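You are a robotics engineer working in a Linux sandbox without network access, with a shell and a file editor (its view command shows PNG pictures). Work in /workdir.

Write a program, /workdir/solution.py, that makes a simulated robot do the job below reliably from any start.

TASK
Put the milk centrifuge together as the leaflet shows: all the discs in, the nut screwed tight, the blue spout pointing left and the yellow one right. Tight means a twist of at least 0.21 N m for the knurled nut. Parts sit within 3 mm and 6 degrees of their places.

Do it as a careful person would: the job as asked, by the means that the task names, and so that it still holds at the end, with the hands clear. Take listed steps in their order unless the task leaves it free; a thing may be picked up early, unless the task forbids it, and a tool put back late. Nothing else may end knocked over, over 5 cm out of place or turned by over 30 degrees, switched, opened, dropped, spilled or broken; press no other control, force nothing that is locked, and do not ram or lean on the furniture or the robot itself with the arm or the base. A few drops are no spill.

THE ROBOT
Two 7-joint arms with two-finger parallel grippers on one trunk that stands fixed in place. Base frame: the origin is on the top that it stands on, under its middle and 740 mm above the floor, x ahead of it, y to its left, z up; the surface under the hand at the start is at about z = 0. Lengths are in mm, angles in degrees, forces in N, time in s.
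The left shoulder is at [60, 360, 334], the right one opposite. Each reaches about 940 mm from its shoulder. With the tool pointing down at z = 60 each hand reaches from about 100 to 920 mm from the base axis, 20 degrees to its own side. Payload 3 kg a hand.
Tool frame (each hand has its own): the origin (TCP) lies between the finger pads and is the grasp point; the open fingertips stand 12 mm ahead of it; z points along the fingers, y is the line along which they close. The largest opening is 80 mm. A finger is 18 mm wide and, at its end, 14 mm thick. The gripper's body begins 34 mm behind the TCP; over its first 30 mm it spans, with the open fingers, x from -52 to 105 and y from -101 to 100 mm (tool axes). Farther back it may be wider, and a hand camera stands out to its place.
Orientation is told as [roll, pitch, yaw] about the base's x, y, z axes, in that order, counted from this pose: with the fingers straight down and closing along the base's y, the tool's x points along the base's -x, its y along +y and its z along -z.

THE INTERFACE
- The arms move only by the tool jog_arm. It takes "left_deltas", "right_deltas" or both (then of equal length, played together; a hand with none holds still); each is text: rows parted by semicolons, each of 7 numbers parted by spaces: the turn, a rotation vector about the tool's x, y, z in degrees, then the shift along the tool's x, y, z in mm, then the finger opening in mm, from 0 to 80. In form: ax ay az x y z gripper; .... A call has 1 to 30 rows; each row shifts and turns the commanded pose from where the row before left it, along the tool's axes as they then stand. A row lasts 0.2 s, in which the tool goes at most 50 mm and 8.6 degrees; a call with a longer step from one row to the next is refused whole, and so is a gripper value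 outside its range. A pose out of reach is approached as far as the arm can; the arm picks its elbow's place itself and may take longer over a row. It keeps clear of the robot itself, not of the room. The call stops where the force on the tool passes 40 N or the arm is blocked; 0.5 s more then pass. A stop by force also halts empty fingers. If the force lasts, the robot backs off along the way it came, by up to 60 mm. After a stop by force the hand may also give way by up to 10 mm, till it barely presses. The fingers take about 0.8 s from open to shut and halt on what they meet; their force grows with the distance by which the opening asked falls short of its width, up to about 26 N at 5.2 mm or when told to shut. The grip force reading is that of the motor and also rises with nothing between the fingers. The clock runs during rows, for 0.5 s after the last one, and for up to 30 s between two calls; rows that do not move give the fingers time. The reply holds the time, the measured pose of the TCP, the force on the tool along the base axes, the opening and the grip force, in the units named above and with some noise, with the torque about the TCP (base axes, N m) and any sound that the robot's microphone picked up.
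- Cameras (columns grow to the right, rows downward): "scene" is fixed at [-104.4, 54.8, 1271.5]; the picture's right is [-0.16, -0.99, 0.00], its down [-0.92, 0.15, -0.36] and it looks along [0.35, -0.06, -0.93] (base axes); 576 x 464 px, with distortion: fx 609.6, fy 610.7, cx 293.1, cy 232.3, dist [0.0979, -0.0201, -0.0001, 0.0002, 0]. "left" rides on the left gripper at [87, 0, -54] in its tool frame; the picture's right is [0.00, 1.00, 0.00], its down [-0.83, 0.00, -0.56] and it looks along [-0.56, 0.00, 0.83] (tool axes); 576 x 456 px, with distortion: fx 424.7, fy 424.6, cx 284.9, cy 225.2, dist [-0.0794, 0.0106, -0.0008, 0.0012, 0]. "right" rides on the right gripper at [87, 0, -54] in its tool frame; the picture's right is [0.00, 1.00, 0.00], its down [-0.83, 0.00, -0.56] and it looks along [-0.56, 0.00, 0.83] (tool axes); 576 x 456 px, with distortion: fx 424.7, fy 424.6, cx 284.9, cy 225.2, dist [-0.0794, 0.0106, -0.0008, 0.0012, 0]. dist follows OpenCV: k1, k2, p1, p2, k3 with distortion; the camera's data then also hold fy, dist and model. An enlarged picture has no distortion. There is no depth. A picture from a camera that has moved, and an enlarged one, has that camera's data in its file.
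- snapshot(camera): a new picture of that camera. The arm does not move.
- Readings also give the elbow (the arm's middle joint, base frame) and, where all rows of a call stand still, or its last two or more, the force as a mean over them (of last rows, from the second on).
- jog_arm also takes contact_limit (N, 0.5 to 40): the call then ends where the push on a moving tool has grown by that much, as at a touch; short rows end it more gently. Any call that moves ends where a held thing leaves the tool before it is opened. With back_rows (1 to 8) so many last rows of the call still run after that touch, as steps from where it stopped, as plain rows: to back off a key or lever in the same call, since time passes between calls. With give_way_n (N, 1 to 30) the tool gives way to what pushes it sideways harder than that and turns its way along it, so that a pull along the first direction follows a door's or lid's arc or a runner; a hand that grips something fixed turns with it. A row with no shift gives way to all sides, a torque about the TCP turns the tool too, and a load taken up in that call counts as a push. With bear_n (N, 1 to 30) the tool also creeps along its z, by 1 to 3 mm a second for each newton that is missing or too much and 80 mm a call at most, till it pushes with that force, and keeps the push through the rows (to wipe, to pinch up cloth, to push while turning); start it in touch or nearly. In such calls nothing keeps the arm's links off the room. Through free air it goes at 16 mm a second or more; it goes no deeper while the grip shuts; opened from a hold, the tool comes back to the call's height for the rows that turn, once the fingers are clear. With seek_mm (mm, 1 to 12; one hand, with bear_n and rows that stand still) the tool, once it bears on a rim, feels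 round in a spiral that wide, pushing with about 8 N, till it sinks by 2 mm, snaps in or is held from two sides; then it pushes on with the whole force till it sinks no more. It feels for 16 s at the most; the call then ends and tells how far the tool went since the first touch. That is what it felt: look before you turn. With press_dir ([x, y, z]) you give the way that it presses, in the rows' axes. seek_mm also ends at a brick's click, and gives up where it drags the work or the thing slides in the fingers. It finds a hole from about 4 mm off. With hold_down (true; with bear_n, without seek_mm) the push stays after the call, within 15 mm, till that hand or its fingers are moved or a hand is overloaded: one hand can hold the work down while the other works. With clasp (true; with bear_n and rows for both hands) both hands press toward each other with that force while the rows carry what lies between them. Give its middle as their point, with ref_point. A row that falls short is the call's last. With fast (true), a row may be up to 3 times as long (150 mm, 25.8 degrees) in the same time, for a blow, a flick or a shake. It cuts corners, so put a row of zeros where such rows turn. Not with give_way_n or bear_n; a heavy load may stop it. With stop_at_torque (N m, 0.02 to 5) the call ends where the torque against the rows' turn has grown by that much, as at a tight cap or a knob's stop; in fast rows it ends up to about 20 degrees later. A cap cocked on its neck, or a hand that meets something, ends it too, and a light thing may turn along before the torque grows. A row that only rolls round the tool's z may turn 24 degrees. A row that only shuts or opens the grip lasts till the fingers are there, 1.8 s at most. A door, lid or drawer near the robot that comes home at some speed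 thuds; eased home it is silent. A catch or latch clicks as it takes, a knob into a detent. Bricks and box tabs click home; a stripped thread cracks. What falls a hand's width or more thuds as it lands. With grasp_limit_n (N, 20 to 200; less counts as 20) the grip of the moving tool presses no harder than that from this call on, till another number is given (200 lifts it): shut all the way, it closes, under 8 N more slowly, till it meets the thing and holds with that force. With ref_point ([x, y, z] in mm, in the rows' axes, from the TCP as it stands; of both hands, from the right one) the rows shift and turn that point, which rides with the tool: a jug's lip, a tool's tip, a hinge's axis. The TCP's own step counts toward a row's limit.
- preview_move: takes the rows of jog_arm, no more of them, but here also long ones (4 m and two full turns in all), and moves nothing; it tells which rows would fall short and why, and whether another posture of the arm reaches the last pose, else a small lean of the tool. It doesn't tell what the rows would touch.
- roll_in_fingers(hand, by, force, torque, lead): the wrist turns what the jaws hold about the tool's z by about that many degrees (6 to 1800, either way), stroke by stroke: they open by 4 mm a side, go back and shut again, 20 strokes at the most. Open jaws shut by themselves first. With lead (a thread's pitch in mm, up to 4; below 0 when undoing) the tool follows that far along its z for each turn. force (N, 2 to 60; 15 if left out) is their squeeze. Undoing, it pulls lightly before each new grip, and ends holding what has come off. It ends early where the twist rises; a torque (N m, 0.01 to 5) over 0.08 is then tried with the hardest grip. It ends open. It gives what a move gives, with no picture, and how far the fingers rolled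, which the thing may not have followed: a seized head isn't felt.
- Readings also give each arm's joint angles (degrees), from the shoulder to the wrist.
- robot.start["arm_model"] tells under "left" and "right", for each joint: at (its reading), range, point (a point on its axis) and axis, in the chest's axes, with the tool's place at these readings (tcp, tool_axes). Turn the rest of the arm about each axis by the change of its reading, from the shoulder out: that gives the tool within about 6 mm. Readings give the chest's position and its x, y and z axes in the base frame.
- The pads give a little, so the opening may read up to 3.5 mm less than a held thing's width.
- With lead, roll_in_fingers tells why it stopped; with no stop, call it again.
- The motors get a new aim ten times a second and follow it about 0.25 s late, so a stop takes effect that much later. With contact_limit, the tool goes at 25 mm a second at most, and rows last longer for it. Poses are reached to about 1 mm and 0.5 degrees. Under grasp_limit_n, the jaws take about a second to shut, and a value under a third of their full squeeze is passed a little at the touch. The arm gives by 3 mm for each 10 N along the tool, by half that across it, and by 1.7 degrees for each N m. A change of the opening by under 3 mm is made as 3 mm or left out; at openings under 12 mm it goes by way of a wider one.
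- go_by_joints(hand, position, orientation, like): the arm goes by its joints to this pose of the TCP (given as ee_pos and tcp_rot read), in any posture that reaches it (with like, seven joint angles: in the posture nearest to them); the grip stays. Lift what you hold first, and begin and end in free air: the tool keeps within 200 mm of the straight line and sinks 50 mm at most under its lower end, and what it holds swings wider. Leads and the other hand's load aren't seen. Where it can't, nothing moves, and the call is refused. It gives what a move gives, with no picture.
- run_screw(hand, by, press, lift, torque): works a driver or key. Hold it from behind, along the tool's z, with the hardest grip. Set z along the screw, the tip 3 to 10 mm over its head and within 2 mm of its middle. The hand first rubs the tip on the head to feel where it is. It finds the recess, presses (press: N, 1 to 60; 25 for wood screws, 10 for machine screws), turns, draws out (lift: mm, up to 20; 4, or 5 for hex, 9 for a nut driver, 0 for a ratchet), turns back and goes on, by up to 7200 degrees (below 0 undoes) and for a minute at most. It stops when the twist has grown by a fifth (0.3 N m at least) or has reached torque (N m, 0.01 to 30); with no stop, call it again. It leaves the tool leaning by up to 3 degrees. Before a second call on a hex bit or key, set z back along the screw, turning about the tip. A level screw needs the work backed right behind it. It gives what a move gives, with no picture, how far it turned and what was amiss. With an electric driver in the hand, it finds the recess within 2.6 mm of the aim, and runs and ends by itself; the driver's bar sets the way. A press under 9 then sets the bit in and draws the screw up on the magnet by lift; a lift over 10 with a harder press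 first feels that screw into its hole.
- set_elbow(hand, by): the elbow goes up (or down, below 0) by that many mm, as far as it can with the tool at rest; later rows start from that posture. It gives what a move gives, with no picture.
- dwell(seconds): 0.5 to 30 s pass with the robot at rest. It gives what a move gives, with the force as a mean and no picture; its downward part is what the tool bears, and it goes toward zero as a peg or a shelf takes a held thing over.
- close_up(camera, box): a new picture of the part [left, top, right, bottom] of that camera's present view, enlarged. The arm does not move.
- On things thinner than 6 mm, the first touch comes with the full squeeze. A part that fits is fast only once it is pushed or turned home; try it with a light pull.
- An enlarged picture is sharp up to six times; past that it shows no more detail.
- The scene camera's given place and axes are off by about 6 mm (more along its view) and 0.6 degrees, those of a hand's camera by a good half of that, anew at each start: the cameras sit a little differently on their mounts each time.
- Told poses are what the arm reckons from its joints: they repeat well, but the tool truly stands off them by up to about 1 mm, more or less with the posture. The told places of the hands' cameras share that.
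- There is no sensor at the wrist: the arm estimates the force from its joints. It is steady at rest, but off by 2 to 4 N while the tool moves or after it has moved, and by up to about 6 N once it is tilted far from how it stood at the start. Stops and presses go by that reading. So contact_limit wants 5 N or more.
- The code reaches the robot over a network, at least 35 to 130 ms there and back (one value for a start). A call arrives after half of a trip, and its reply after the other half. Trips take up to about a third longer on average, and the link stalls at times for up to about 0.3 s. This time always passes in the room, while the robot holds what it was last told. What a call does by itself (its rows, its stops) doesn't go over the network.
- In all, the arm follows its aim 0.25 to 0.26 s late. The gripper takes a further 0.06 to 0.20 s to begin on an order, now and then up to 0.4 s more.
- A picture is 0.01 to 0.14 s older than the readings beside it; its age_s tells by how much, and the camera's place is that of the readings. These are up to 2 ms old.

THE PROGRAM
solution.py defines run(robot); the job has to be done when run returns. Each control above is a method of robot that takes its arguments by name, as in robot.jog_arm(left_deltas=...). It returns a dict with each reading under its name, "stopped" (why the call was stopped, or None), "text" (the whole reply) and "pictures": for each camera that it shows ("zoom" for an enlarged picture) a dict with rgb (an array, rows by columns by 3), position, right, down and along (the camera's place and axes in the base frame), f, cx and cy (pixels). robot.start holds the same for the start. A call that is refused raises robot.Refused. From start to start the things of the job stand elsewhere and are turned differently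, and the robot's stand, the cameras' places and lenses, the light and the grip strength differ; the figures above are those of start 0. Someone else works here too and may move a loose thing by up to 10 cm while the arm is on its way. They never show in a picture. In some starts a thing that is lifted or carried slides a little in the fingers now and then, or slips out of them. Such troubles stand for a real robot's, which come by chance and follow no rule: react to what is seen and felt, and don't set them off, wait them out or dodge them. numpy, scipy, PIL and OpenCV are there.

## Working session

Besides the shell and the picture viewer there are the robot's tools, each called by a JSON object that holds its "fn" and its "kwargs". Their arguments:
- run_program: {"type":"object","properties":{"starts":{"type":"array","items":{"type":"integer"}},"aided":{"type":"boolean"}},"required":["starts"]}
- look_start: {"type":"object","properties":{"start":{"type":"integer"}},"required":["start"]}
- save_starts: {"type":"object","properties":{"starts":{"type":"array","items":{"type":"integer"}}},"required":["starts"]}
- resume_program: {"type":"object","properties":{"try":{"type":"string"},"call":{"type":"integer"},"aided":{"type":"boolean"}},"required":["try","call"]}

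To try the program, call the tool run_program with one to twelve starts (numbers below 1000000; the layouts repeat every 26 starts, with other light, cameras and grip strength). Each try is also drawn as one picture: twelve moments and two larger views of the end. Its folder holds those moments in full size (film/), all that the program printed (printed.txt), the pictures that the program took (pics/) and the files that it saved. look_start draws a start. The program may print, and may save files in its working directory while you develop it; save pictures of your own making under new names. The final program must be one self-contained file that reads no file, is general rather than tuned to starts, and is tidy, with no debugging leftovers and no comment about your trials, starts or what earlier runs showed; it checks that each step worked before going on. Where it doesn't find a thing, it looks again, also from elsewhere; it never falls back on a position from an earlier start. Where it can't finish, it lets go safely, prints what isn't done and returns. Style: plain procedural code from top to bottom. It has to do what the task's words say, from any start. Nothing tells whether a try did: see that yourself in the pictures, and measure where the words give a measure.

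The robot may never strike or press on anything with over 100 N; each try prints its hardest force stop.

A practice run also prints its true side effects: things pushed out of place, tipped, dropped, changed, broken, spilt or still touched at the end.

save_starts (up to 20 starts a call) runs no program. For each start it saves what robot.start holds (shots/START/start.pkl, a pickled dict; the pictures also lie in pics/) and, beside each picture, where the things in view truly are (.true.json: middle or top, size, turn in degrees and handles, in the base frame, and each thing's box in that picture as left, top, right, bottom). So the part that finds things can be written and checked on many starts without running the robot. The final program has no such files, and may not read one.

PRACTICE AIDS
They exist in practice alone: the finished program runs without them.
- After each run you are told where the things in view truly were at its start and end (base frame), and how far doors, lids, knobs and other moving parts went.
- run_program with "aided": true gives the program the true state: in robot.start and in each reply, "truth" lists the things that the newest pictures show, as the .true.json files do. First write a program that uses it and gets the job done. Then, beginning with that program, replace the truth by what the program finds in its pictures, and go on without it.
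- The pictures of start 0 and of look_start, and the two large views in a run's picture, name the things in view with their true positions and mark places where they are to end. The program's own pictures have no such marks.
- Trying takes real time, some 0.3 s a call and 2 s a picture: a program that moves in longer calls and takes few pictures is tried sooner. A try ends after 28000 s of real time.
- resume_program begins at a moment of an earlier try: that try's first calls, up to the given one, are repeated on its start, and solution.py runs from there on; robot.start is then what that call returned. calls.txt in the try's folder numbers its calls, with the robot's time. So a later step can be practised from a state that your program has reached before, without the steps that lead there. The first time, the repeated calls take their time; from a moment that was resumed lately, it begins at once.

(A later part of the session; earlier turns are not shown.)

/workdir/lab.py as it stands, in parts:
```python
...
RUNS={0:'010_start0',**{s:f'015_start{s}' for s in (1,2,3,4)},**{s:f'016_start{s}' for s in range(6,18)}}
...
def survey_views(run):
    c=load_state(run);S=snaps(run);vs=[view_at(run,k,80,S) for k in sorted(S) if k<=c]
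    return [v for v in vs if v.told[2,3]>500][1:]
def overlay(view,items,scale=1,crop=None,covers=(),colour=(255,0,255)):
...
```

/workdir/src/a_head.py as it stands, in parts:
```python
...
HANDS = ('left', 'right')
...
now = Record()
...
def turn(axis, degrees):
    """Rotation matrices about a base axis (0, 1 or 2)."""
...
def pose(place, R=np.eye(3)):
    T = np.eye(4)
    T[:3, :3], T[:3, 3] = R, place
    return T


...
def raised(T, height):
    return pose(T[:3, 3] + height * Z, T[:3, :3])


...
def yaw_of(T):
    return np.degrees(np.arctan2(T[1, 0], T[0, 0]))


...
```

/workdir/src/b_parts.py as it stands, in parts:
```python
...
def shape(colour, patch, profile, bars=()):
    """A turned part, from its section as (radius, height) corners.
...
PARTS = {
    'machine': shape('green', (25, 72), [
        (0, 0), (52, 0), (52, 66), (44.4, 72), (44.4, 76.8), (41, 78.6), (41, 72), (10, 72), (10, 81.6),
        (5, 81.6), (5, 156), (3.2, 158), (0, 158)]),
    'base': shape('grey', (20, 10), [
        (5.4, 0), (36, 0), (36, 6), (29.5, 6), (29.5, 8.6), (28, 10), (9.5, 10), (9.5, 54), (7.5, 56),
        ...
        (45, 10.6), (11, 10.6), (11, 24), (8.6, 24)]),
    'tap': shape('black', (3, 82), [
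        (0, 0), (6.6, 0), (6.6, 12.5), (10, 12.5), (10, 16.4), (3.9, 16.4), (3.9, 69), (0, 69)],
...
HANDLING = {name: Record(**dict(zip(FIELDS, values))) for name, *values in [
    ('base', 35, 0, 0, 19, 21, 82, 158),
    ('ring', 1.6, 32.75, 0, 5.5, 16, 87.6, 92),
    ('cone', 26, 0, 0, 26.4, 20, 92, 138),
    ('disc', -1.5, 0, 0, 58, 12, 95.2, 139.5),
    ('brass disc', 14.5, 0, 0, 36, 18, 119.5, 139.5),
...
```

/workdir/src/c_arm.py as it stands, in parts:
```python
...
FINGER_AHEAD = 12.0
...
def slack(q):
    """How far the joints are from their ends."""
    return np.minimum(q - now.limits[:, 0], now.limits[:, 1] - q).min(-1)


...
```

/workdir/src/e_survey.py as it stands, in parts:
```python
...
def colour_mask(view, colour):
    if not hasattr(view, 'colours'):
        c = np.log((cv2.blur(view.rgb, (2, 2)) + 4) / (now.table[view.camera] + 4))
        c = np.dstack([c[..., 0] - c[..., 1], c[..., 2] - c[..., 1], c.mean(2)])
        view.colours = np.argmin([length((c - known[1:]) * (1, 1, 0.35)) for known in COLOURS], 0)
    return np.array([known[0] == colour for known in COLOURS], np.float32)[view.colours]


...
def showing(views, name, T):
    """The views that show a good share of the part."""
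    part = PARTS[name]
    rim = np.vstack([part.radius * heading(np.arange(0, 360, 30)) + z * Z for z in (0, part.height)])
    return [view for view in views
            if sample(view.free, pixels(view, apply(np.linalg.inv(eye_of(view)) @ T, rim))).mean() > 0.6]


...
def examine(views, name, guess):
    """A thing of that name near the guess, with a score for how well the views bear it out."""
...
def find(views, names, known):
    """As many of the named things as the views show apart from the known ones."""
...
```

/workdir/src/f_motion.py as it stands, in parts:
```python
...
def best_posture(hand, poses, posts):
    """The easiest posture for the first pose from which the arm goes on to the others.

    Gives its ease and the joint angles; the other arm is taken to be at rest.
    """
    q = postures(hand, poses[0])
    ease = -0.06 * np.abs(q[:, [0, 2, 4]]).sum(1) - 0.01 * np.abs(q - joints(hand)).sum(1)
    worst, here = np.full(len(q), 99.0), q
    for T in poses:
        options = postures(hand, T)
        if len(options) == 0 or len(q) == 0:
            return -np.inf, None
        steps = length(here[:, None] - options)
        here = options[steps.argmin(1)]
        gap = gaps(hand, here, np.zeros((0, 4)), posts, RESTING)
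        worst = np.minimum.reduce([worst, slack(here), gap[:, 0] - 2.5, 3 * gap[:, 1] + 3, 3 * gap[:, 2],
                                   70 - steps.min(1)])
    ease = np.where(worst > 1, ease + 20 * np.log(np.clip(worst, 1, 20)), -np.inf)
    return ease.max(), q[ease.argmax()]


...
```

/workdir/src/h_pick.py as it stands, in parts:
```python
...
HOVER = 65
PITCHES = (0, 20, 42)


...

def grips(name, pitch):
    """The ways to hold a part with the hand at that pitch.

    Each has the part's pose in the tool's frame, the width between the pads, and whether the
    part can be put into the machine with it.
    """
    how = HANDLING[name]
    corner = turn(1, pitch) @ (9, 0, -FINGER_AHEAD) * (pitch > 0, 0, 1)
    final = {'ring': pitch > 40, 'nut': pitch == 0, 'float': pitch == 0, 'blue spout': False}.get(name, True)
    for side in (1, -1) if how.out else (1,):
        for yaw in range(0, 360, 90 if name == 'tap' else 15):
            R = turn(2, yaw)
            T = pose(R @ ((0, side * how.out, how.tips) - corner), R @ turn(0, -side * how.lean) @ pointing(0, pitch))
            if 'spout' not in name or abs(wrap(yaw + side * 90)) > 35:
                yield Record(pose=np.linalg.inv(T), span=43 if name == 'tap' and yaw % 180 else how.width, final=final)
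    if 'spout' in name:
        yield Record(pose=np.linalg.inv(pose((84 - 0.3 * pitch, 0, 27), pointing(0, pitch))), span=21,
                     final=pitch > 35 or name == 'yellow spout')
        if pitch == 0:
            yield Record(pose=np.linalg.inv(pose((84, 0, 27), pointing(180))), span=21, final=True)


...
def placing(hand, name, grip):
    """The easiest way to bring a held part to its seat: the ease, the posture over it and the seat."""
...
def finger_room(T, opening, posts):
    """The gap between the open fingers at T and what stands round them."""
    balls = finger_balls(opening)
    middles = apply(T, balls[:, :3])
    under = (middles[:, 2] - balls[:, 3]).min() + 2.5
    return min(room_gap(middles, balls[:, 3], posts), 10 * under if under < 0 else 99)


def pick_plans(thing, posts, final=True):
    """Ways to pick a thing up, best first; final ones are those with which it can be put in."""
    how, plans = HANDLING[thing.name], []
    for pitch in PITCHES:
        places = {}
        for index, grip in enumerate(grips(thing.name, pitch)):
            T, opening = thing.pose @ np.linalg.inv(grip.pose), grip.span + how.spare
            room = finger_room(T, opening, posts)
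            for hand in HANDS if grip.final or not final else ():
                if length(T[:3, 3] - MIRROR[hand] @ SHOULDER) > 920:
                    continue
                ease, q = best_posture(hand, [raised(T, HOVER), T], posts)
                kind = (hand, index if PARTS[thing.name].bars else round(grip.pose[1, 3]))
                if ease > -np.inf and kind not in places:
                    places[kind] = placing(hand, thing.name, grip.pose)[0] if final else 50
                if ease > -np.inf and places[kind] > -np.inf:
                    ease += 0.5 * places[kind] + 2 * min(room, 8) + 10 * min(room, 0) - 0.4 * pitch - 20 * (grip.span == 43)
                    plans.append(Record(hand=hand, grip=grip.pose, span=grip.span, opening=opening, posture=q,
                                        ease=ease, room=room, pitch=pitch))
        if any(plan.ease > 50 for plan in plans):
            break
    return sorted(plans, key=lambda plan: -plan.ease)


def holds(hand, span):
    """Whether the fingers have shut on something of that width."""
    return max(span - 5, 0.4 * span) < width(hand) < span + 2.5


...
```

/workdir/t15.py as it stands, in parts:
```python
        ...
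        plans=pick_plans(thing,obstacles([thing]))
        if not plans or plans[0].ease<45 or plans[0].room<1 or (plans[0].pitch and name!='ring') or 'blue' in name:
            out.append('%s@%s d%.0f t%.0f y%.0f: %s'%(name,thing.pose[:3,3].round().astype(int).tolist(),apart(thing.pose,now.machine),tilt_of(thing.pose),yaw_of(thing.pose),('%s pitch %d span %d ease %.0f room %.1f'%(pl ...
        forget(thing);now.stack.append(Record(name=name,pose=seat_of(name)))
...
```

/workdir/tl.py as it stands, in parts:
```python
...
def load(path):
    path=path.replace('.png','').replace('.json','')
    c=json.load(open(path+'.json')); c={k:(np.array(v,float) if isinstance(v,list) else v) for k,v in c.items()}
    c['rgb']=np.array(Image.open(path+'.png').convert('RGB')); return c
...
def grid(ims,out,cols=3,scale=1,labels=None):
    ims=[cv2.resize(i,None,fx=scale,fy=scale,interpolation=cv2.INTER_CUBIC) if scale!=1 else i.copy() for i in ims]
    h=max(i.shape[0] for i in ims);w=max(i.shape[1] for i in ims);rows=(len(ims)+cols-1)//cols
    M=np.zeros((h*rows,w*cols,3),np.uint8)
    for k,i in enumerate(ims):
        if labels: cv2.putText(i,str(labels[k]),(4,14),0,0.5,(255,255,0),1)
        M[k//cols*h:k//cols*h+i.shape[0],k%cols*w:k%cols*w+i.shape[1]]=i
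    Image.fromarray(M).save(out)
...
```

```bash
cd /workdir; python3 - <<'EOF'
s=open('src/h_pick.py').read()
a=s.index('def pick_plans(');b=s.index('def holds(')
s=s[:a]+'''def pick_plans(thing, posts, final=True):
    """Ways to pick a thing up, best first; final ones are those with which it can be put in."""
    how, plans = HANDLING[thing.name], []
    for pitch, hover in APPROACHES:
        hover, places = max(hover, clearance(thing.name) + 5), {}
        for index, grip in enumerate(grips(thing.name, pitch)):
            T, opening = thing.pose @ np.linalg.inv(grip.pose), grip.span + how.spare
            room = finger_room(T, opening, posts)
            for hand in HANDS if grip.final or not final else ():
                ease, q = best_posture(hand, [raised(T, hover), T], posts)
                kind = (hand, index if PARTS[thing.name].bars else round(grip.pose[1, 3]))
                if ease > -np.inf and kind not in places:
                    places[kind] = placing(hand, thing.name, grip.pose)[0] if final else 50
                if ease > -np.inf and places[kind] > -np.inf:
                    ease += 0.5 * places[kind] + 2 * min(room, 8) + 10 * min(room, 0) - 0.4 * abs(pitch) - 20 * (grip.span == 43)
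                    plans.append(Record(hand=hand, grip=grip.pose, span=grip.span, opening=opening, posture=q,
                                        ease=ease, room=room, pitch=pitch, hover=hover))
        if any(plan.ease > 50 for plan in plans):
            break
    return sorted(plans, key=lambda plan: -plan.ease)


'''+s[b:]
s=s.replace('PITCHES = (0, 20, 42)\n','''# The hand's pitch and its height over the grip, in the order in which they are tried.
APPROACHES = [(0, 65), (20, 65), (42, 65), (0, 25), (32, 45), (-8, 45)]
''')
s=s.replace("corner = turn(1, pitch) @ (9, 0, -FINGER_AHEAD) * (pitch > 0, 0, 1)","corner = turn(1, pitch) @ (9 * np.sign(pitch), 0, -FINGER_AHEAD)")
s=s.replace('def grips(name, pitch):','''def clearance(name):
    """How far above its grip the fingers are clear of a part."""
    return PARTS[name].height + 5 - min(HANDLING[name].tips, 15 if 'spout' in name else 99)


def grips(name, pitch):''')
open('src/h_pick.py','w').write(s)
s=open('src/f_motion.py').read()
s=s.replace("""        worst = np.minimum.reduce([worst, slack(here), gap[:, 0] - 2.5, 3 * gap[:, 1] + 3, 3 * gap[:, 2],
                                   70 - steps.min(1)])""","""        room = np.maximum(3 * gap[:, 1] + 3, 2 + gap[:, 1] / 3)
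        worst = np.minimum.reduce([worst, slack(here), gap[:, 0] - 2.5, room, 3 * gap[:, 2], 70 - steps.min(1)])""")
open('src/f_motion.py','w').write(s)
s=open('t15.py').read()
s=s.replace(" or 'blue' in name:",":").replace("'%s pitch %d span","'%s hover %d pitch %d span").replace("plans[0].hand,plans[0].pitch","plans[0].hand,plans[0].hover,plans[0].pitch")
open('t15.py','w').write(s)
EOF
(timeout 570 python3 t15.py 2 4 7 8 9 > v/a.txt 2>&1 &) ; timeout 570 python3 t15.py 10 11 13 14 16 17 > v/b.txt 2>&1; sleep 5; cat v/a.txt v/b.txt
```

```text
2 13s [309.1  -0.4]
    disc@[249, 400, 4] d405 t8 y0: left hover 65 pitch 20 span 58 ease 64 room 11.2
    brass disc@[390, 55, -1] d98 t1 y-0: right hover 65 pitch 20 span 36 ease 83 room 5.0
4 15s [311.2 -49.9]
    disc@[263, 406, 18] d458 t0 y0: right hover 65 pitch 20 span 58 ease 85 room 8.0
    disc@[332, 38, 4] d90 t8 y-0: right hover 65 pitch 42 span 58 ease 81 room 8.4
    blue spout@[149, -183, 0] d210 t0 y109: NONE relay [(0, 3.4, 94)]
7 12s [ 309.5 -199.6]
    blue spout@[271, -359, 0] d164 t0 y-102: right hover 45 pitch 0 span 21 ease 41 room 90.8
    yellow spout@[101, -580, 0] d434 t0 y-5: right hover 65 pitch 20 span 3 ease 62 room 99.0
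8 14s [309.9  -0.5]
    disc@[195, 282, -1] d305 t0 y-0: right hover 65 pitch 42 span 58 ease 61 room 18.4
9 15s [309.9 -49.5]
    disc@[219, 369, 0] d428 t0 y-0: right hover 45 pitch 32 span 58 ease 36 room 3.5
    blue spout@[294, -286, 0] d237 t0 y-178: NONE relay [(0, 3.4, 94)]
10 12s [ 309.7 -200.4]
    yellow spout@[101, -495, 0] d361 t0 y-84: right hover 65 pitch 42 span 3 ease 31 room 99.0
11 15s [309.2 100.6]
    disc@[267, 400, 18] d302 t0 y0: right hover 65 pitch 20 span 58 ease 86 room 8.0
    disc@[299, 195, 3] d95 t4 y0: right hover 65 pitch 42 span 58 ease -50 room -4.9
    blue spout@[269, -72, 0] d177 t0 y136: right hover 65 pitch 0 span 21 ease 42 room 48.0
13 12s [309.6  -0.3]
    disc@[248, 363, 18] d369 t0 y0: right hover 65 pitch 20 span 58 ease 56 room 8.0
    disc@[202, 490, 0] d502 t7 y0: left hover 65 pitch 42 span 58 ease 55 room 6.9
    blue spout@[224, -176, 0] d195 t0 y-138: NONE relay [(0, 3.4, 94)]
14 13s [309.6   0.3]
    disc@[356, 500, -1] d502 t0 y-0: left hover 65 pitch 0 span 58 ease 55 room -0.2
    blue spout@[286, -212, 0] d214 t0 y97: NONE relay [(0, 3.4, 95)]
16 15s [310.3   0.6]
    disc@[233, 382, 18] d389 t0 y0: right hover 65 pitch 42 span 58 ease 77 room 8.5
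    disc@[208, 65, -2] d121 t1 y-0: right hover 45 pitch 32 span 58 ease 62 room 4.0
    tap:absent
17 11s [309.5 100.3]
    cone@[235, 334, 0] d246 t0 y0: right hover 65 pitch 20 span 26 ease 62 room 23.7
    disc@[193, 486, -1] d403 t1 y-0: left hover 65 pitch 20 span 58 ease 52 room 73.6
```

```bash
cd /workdir; cat > t18.py <<'EOF'
from lab import *
def truth(s,name):
    for f in glob.glob(f'shots/{s}/pics/*.true.json'):
        for t in json.load(open(f))['things']:
            if name in t['name']: return t
if __name__=='__main__':
    ims=[];labs=[]
    for s in (12,15,16,3,0,9):
        t=truth(s,'tap');vs=survey_views(RUNS[s]);print(s,t and (t['name'],t['centre'],t['yaw'],t['size']),now.leaflet[:2,3],[(x.pose[:2,3],yaw_of(x.pose)) for x in now.loose if x.name=='tap'])
        tp=[x.pose for x in now.loose if x.name=='tap']
        T=tp[0] if tp else pose([*t['centre'][:2],0],turn(2,t['yaw'])) if t else None
        if T is None: continue
        for v in showing(vs,'tap',T):
            ims.append(overlay(v,[('tap',T)],3,300));labs.append('%d %.2f'%(s,examine([v],'tap',T).score))
    tl.grid(ims,'v/s.png',5,1,labs)
EOF
python3 t18.py
```

```text
12 None [ 608.5 -194.8] []
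15 ('tap plug', [558.0, -14.0, 41.0], -70.0, [44.0, 20.0, 82.0]) [612.9 -85.4] []
16 None [614.1  -7.3] []
3 None [ 601.  -115.4] [(array([ 447.3, -185.6]), np.float64(131.4535859087363))]
0 None [ 591.9 -115.2] [(array([ 604.2, -368.9]), np.float64(60.411587267654106))]
9 None [619.4 -58.5] [(array([571.4,  91.6]), np.float64(1.9551608538722094))]
```

View /workdir/v/s.png

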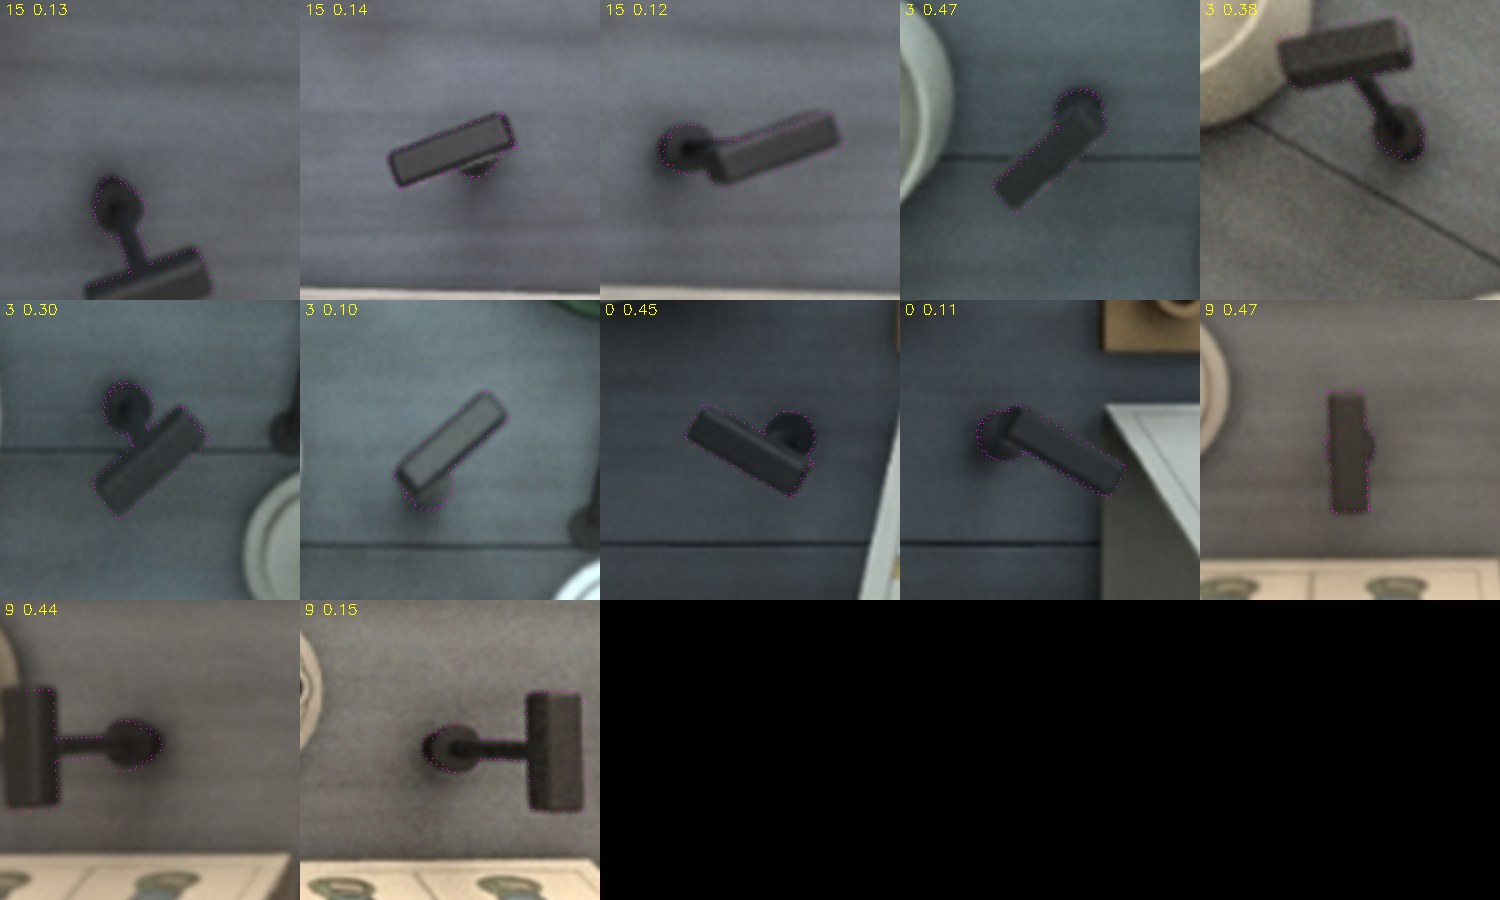

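```bash
cd /workdir; python3 - <<'EOF'
s=open('src/b_parts.py').read()
s=s.replace("'tap': shape('black', (3, 82)","'tap': shape('black or grey', (3, 82)")
open('src/b_parts.py','w').write(s)
s=open('src/e_survey.py').read()
s=s.replace("known[0] == colour for known","known[0] in colour for known")
open('src/e_survey.py','w').write(s)
EOF
cat > t19.py <<'EOF'
from lab import *
for s in [int(a) for a in sys.argv[1:]]:
    vs=survey_views(RUNS[s]);known=[t for t in now.loose if t.name!='tap'];old=[t.pose[:2,3] for t in now.loose if t.name=='tap'];t0=time.time()
    f=find(vs,['tap'],known)
    print(s,old,[(*t.pose[:2,3].round().tolist(),round(float(t.score),2)) for t in now.options],'%.0fs'%(time.time()-t0))
    for k,v in enumerate(vs):
        f=find([v],['tap'],known)
        print('      ',[(*t.pose[:2,3].round().tolist(),round(float(t.score),2)) for t in now.options if t.score>0.2],end='')
    print()
EOF
(timeout 570 python3 t19.py 0 1 2 3 4 6 7 8 > v/a.txt 2>&1 &) ; timeout 570 python3 t19.py 9 10 11 12 13 14 15 16 17 > v/b.txt 2>&1; sleep 5; cat v/a.txt v/b.txt
```

```text
0 [array([ 604.2, -368.9])] [(722.0, 101.0, 0.34), (604.0, -369.0, 0.39), (748.0, 105.0, 0.25), (743.0, 104.0, 0.3), (768.0, 108.0, 0.31)] 7s
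       [(398.0, -180.0, 0.28), (297.0, 320.0, 0.25)]       [(723.0, 101.0, 0.36), (768.0, 108.0, 0.31), (750.0, 105.0, 0.25), (581.0, -265.0, 0.23), (400.0, 26.0, 0.23)]       [(593.0, 89.0, 0.32)]       [(244.0, 39.0, 0.2), (97.0, 283.0, 0.22), (68.0, 279.0, 0.23)]       [(68.0, -277.0, 0.29), (283.0, -499.0, 0.32), (420.0, -228.0, 0.21)]       [(537.0, -448.0, 0.21), (604.0, -369.0, 0.45), (464.0, -139.0, 0.22), (541.0, -437.0, 0.25), (671.0, -327.0, 0.28)]       [(604.0, -370.0, 0.38), (544.0, -441.0, 0.27)]       [(284.0, -533.0, 0.29), (407.0, -429.0, 0.2)]
1 [array([ 632.4, -560.2])] [(752.0, 138.0, 0.29), (758.0, -304.0, 0.29), (769.0, 141.0, 0.25), (770.0, -306.0, 0.25), (734.0, -301.0, 0.3)] 6s
       []       [(752.0, 138.0, 0.28), (798.0, 147.0, 0.21), (769.0, 141.0, 0.25), (609.0, -77.0, 0.26)]       [(610.0, 64.0, 0.26), (610.0, 89.0, 0.24), (597.0, 57.0, 0.2), (555.0, 86.0, 0.22)]       [(64.0, 277.0, 0.21), (106.0, 426.0, 0.2)]       [(67.0, -275.0, 0.26)]       [(760.0, -304.0, 0.3), (691.0, -295.0, 0.38)]       [(632.0, -560.0, 0.36), (560.0, -457.0, 0.28), (560.0, -434.0, 0.24)]       [(69.0, -446.0, 0.21)]
2 [array([ 628. , -294.5])] [(790.0, 165.0, 0.34), (544.0, -373.0, 0.21), (549.0, -357.0, 0.2), (613.0, -38.0, 0.2), (628.0, -294.0, 0.36)] 7s
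       [(68.0, 278.0, 0.21), (439.0, -131.0, 0.24)]       [(788.0, 165.0, 0.32), (616.0, 60.0, 0.2), (617.0, 145.0, 0.22)]       [(617.0, 162.0, 0.2)]       [(70.0, 440.0, 0.28)]       []       [(545.0, -376.0, 0.24), (488.0, 32.0, 0.26), (755.0, -279.0, 0.26)]       [(547.0, -357.0, 0.25), (544.0, -375.0, 0.26), (628.0, -295.0, 0.36), (476.0, -218.0, 0.21)]       []
3 [array([ 447.3, -185.6])] [(746.0, 97.0, 0.28), (447.0, -186.0, 0.31), (773.0, 101.0, 0.2), (725.0, -343.0, 0.26), (710.0, -339.0, 0.27)] 9s
       [(446.0, -186.0, 0.47)]       []       [(460.0, -112.0, 0.23)]       [(448.0, -185.0, 0.37), (747.0, 98.0, 0.28), (777.0, 102.0, 0.2), (705.0, 93.0, 0.24)]       [(606.0, 89.0, 0.22)]       [(80.0, 282.0, 0.21)]       [(446.0, -186.0, 0.43), (79.0, -278.0, 0.27)]       [(447.0, -185.0, 0.33), (484.0, -461.0, 0.25)]       []       [(61.0, -445.0, 0.24)]
4 [array([ 558.5, -138.2])] [(741.0, 133.0, 0.37), (559.0, -138.0, 0.39), (768.0, 135.0, 0.33), (732.0, 132.0, 0.36), (788.0, 138.0, 0.33)] 7s
       [(295.0, 47.0, 0.3)]       [(559.0, -138.0, 0.52), (741.0, 133.0, 0.37), (780.0, 138.0, 0.33), (466.0, -61.0, 0.2), (607.0, -62.0, 0.22)]       []       [(65.0, 442.0, 0.21), (282.0, 544.0, 0.29)]       []       [(559.0, -140.0, 0.33), (680.0, -291.0, 0.24)]       []       [(62.0, -446.0, 0.34), (105.0, -313.0, 0.25), (78.0, -296.0, 0.22)]
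6 [array([ 586.9, -424.4])] [(587.0, -424.0, 0.42), (623.0, -209.0, 0.23), (766.0, -185.0, 0.17), (795.0, -197.0, 0.12), (783.0, -190.0, 0.16)] 7s
       [(295.0, 420.0, 0.33), (296.0, 388.0, 0.26)]       [(362.0, -86.0, 0.22)]       []       [(62.0, 444.0, 0.34), (67.0, 444.0, 0.23), (301.0, 390.0, 0.22), (297.0, 418.0, 0.32), (295.0, 456.0, 0.26)]       [(408.0, -332.0, 0.22)]       [(524.0, -316.0, 0.21), (685.0, -283.0, 0.24), (672.0, -199.0, 0.28)]       [(622.0, -207.0, 0.28), (587.0, -424.0, 0.42)]       []
7 [array([ 615.5, -734.4])] [(748.0, 9.0, 0.32), (788.0, 1.0, 0.28), (777.0, 14.0, 0.24), (63.0, 277.0, 0.23), (616.0, -734.0, 0.48)] 7s
       []       [(750.0, 9.0, 0.35), (776.0, 14.0, 0.24), (788.0, 1.0, 0.27), (478.0, -348.0, 0.21), (712.0, 4.0, 0.27)]       [(488.0, 157.0, 0.22), (610.0, -4.0, 0.25), (610.0, -23.0, 0.23), (610.0, -12.0, 0.22)]       [(65.0, 278.0, 0.27), (451.0, 276.0, 0.24)]       [(280.0, -424.0, 0.28), (66.0, -278.0, 0.25), (398.0, -331.0, 0.26), (108.0, -291.0, 0.22)]       [(378.0, -186.0, 0.23), (727.0, -430.0, 0.3)]       [(590.0, -522.0, 0.23), (586.0, -549.0, 0.27), (616.0, -734.0, 0.48), (476.0, -385.0, 0.25), (476.0, -396.0, 0.21)]       []
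8 [array([536.5, -86.1])] [(758.0, -201.0, 0.35), (776.0, -203.0, 0.37), (738.0, -199.0, 0.35), (537.0, -86.0, 0.32), (708.0, -195.0, 0.29)] 6s
       [(276.0, 164.0, 0.24)]       [(751.0, 241.0, 0.32), (786.0, 234.0, 0.35), (538.0, -85.0, 0.49), (768.0, 244.0, 0.29), (783.0, 247.0, 0.28)]       [(610.0, 224.0, 0.26), (611.0, 164.0, 0.28), (610.0, 201.0, 0.26)]       [(77.0, 441.0, 0.23)]       [(369.0, -136.0, 0.26), (523.0, -286.0, 0.25), (354.0, -193.0, 0.24), (506.0, -274.0, 0.23)]       [(536.0, -87.0, 0.42), (776.0, -203.0, 0.37), (758.0, -201.0, 0.35), (738.0, -199.0, 0.35), (712.0, -196.0, 0.27)]       [(611.0, -142.0, 0.21), (538.0, -337.0, 0.34)]       []
9 [array([571.4,  91.6])] [(758.0, 160.0, 0.29), (780.0, 165.0, 0.18), (571.0, 92.0, 0.34), (715.0, -271.0, 0.27), (768.0, -280.0, 0.32)] 7s
       []       [(573.0, 92.0, 0.47), (757.0, 160.0, 0.28), (722.0, 155.0, 0.27)]       [(570.0, 93.0, 0.45)]       []       [(376.0, 30.0, 0.22)]       [(572.0, 91.0, 0.5), (704.0, -269.0, 0.31), (782.0, -282.0, 0.33), (715.0, -271.0, 0.27), (764.0, -279.0, 0.31)]       []       [(64.0, -445.0, 0.29), (102.0, -313.0, 0.25)]
10 [array([ 549.5, -242.9])] [(550.0, -243.0, 0.36), (758.0, -428.0, 0.22), (631.0, -409.0, 0.25), (735.0, -414.0, 0.23), (682.0, -410.0, 0.22)] 7s
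       [(295.0, 6.0, 0.27), (401.0, -291.0, 0.22)]       [(549.0, -242.0, 0.47), (479.0, 10.0, 0.2), (474.0, 76.0, 0.21)]       [(474.0, 106.0, 0.21)]       [(295.0, 47.0, 0.29), (295.0, 62.0, 0.24), (281.0, -16.0, 0.26)]       [(103.0, -435.0, 0.22)]       [(550.0, -244.0, 0.56), (678.0, -416.0, 0.21), (692.0, -487.0, 0.2)]       [(625.0, -427.0, 0.26), (532.0, -559.0, 0.21), (633.0, -412.0, 0.26), (519.0, -595.0, 0.21)]       []
11 [array([ 525.7, -221.1])] [(752.0, 307.0, 0.32), (781.0, 313.0, 0.23), (791.0, 299.0, 0.28), (526.0, -221.0, 0.32), (633.0, -406.0, 0.13)] 7s
       [(526.0, -221.0, 0.47), (441.0, 27.0, 0.22), (383.0, -76.0, 0.25), (301.0, -91.0, 0.28)]       [(283.0, 216.0, 0.25), (279.0, 205.0, 0.2)]       [(777.0, 312.0, 0.24), (751.0, 307.0, 0.33), (713.0, 301.0, 0.26), (476.0, 76.0, 0.21)]       [(597.0, 262.0, 0.24)]       []       [(526.0, -221.0, 0.49), (283.0, 180.0, 0.25)]       [(526.0, -219.0, 0.5), (464.0, 64.0, 0.23), (611.0, 66.0, 0.22), (464.0, 82.0, 0.24)]       [(491.0, -395.0, 0.26), (527.0, -219.0, 0.33)]       [(68.0, -277.0, 0.22), (80.0, -280.0, 0.24), (282.0, -236.0, 0.26), (102.0, -283.0, 0.21)]
12 [] [(674.0, 53.0, 0.19), (707.0, -568.0, 0.15), (713.0, -552.0, 0.1), (716.0, -538.0, 0.11), (692.0, -565.0, 0.16)] 7s
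       []       [(676.0, 92.0, 0.23), (650.0, 54.0, 0.23)]       [(649.0, 40.0, 0.22), (628.0, 53.0, 0.24)]       [(62.0, 276.0, 0.24)]       [(106.0, -291.0, 0.21), (516.0, -187.0, 0.2)]       []       [(446.0, -328.0, 0.21)]       [(309.0, -426.0, 0.23), (421.0, -330.0, 0.21)]
13 [array([ 400.5, -267.6])] [(400.0, -267.0, 0.34), (632.0, 196.0, 0.22), (632.0, 210.0, 0.19), (780.0, 182.0, 0.31), (748.0, 181.0, 0.3)] 7s
       []       [(732.0, 264.0, 0.25), (646.0, 201.0, 0.21), (648.0, 239.0, 0.26)]       [(632.0, 196.0, 0.25), (623.0, 184.0, 0.23), (635.0, 181.0, 0.21), (659.0, 194.0, 0.23)]       [(69.0, 443.0, 0.22), (80.0, 442.0, 0.22)]       [(400.0, -268.0, 0.57), (484.0, 5.0, 0.29)]       [(401.0, -266.0, 0.51), (528.0, -399.0, 0.21), (529.0, -408.0, 0.22), (594.0, -30.0, 0.27)]       [(401.0, -267.0, 0.35), (408.0, -273.0, 0.29)]       [(401.0, -268.0, 0.51), (284.0, -393.0, 0.29), (281.0, -199.0, 0.23)]
14 [array([522.4, -29.4])] [(737.0, -184.0, 0.41), (522.0, -30.0, 0.39), (721.0, -183.0, 0.38), (780.0, -189.0, 0.31), (509.0, -338.0, 0.16)] 8s
       [(522.0, -30.0, 0.51)]       []       [(381.0, -132.0, 0.22)]       [(735.0, 256.0, 0.27), (523.0, -28.0, 0.4), (753.0, 261.0, 0.26), (781.0, 269.0, 0.28)]       []       [(72.0, 441.0, 0.27)]       [(522.0, -30.0, 0.53), (393.0, -370.0, 0.24), (68.0, -278.0, 0.22)]       [(522.0, -30.0, 0.39), (508.0, -352.0, 0.22), (742.0, -185.0, 0.42), (508.0, -342.0, 0.27)]       [(515.0, -334.0, 0.23)]       []
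15 [] [(557.0, -15.0, 0.38), (778.0, 141.0, 0.27), (760.0, 137.0, 0.29), (750.0, -306.0, 0.27), (733.0, -304.0, 0.3)] 8s
       []       []       [(277.0, 76.0, 0.21)]       [(558.0, -14.0, 0.46), (778.0, 141.0, 0.28), (763.0, 138.0, 0.33), (796.0, 130.0, 0.36), (779.0, 126.0, 0.25)]       [(491.0, 421.0, 0.21), (615.0, 69.0, 0.21)]       [(84.0, 281.0, 0.22), (64.0, 276.0, 0.27), (259.0, 327.0, 0.21)]       [(62.0, -277.0, 0.25)]       [(557.0, -16.0, 0.4), (688.0, -297.0, 0.37), (756.0, -307.0, 0.27), (703.0, -299.0, 0.31)]       []       [(64.0, -447.0, 0.21)]
16 [] [(788.0, 207.0, 0.29), (749.0, 215.0, 0.36), (771.0, 218.0, 0.3), (790.0, 224.0, 0.23), (773.0, 204.0, 0.33)] 6s
       [(69.0, 279.0, 0.21)]       [(771.0, 218.0, 0.3), (749.0, 215.0, 0.36), (788.0, 207.0, 0.29), (485.0, -87.0, 0.41), (773.0, 204.0, 0.33)]       [(610.0, 197.0, 0.28), (597.0, 159.0, 0.2), (597.0, 172.0, 0.22)]       [(71.0, 441.0, 0.28), (282.0, 567.0, 0.28), (282.0, 587.0, 0.3), (212.0, 246.0, 0.2)]       [(484.0, -91.0, 0.45), (364.0, -120.0, 0.28), (292.0, -376.0, 0.28)]       [(699.0, -218.0, 0.32), (764.0, -228.0, 0.28), (611.0, -21.0, 0.21), (743.0, -225.0, 0.27), (775.0, -230.0, 0.27)]       []       [(297.0, -412.0, 0.29), (297.0, -424.0, 0.33)]
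17 [array([ 297. , -246.4])] [(742.0, 303.0, 0.31), (788.0, 310.0, 0.28), (774.0, 308.0, 0.23), (765.0, 306.0, 0.3), (297.0, -246.0, 0.41)] 6s
       [(62.0, 275.0, 0.3), (280.0, -24.0, 0.35), (435.0, 367.0, 0.22)]       [(743.0, 303.0, 0.33), (788.0, 310.0, 0.28), (779.0, 308.0, 0.24), (765.0, 306.0, 0.3)]       [(475.0, 520.0, 0.23), (474.0, 489.0, 0.22), (473.0, 462.0, 0.23)]       []       [(297.0, -246.0, 0.46), (280.0, -54.0, 0.31)]       [(777.0, -142.0, 0.29), (744.0, -135.0, 0.31), (731.0, -132.0, 0.28), (487.0, 132.0, 0.21), (758.0, -138.0, 0.32)]       [(479.0, -83.0, 0.25)]       [(297.0, -247.0, 0.35), (393.0, -83.0, 0.23), (76.0, -280.0, 0.25), (63.0, -277.0, 0.27), (104.0, -286.0, 0.22)]
```

```bash
cd /workdir; cat > t20.py <<'EOF'
from lab import *
ims=[]
for s,ks in ((12,(0,4,5,6)),(16,(1,4,5,7))):
    vs=survey_views(RUNS[s])
    ims+=[overlay(vs[k],[]) for k in ks]
tl.grid(ims,'v/s.png',4,0.8)
EOF
python3 t20.py
```

```text
(no output)
```

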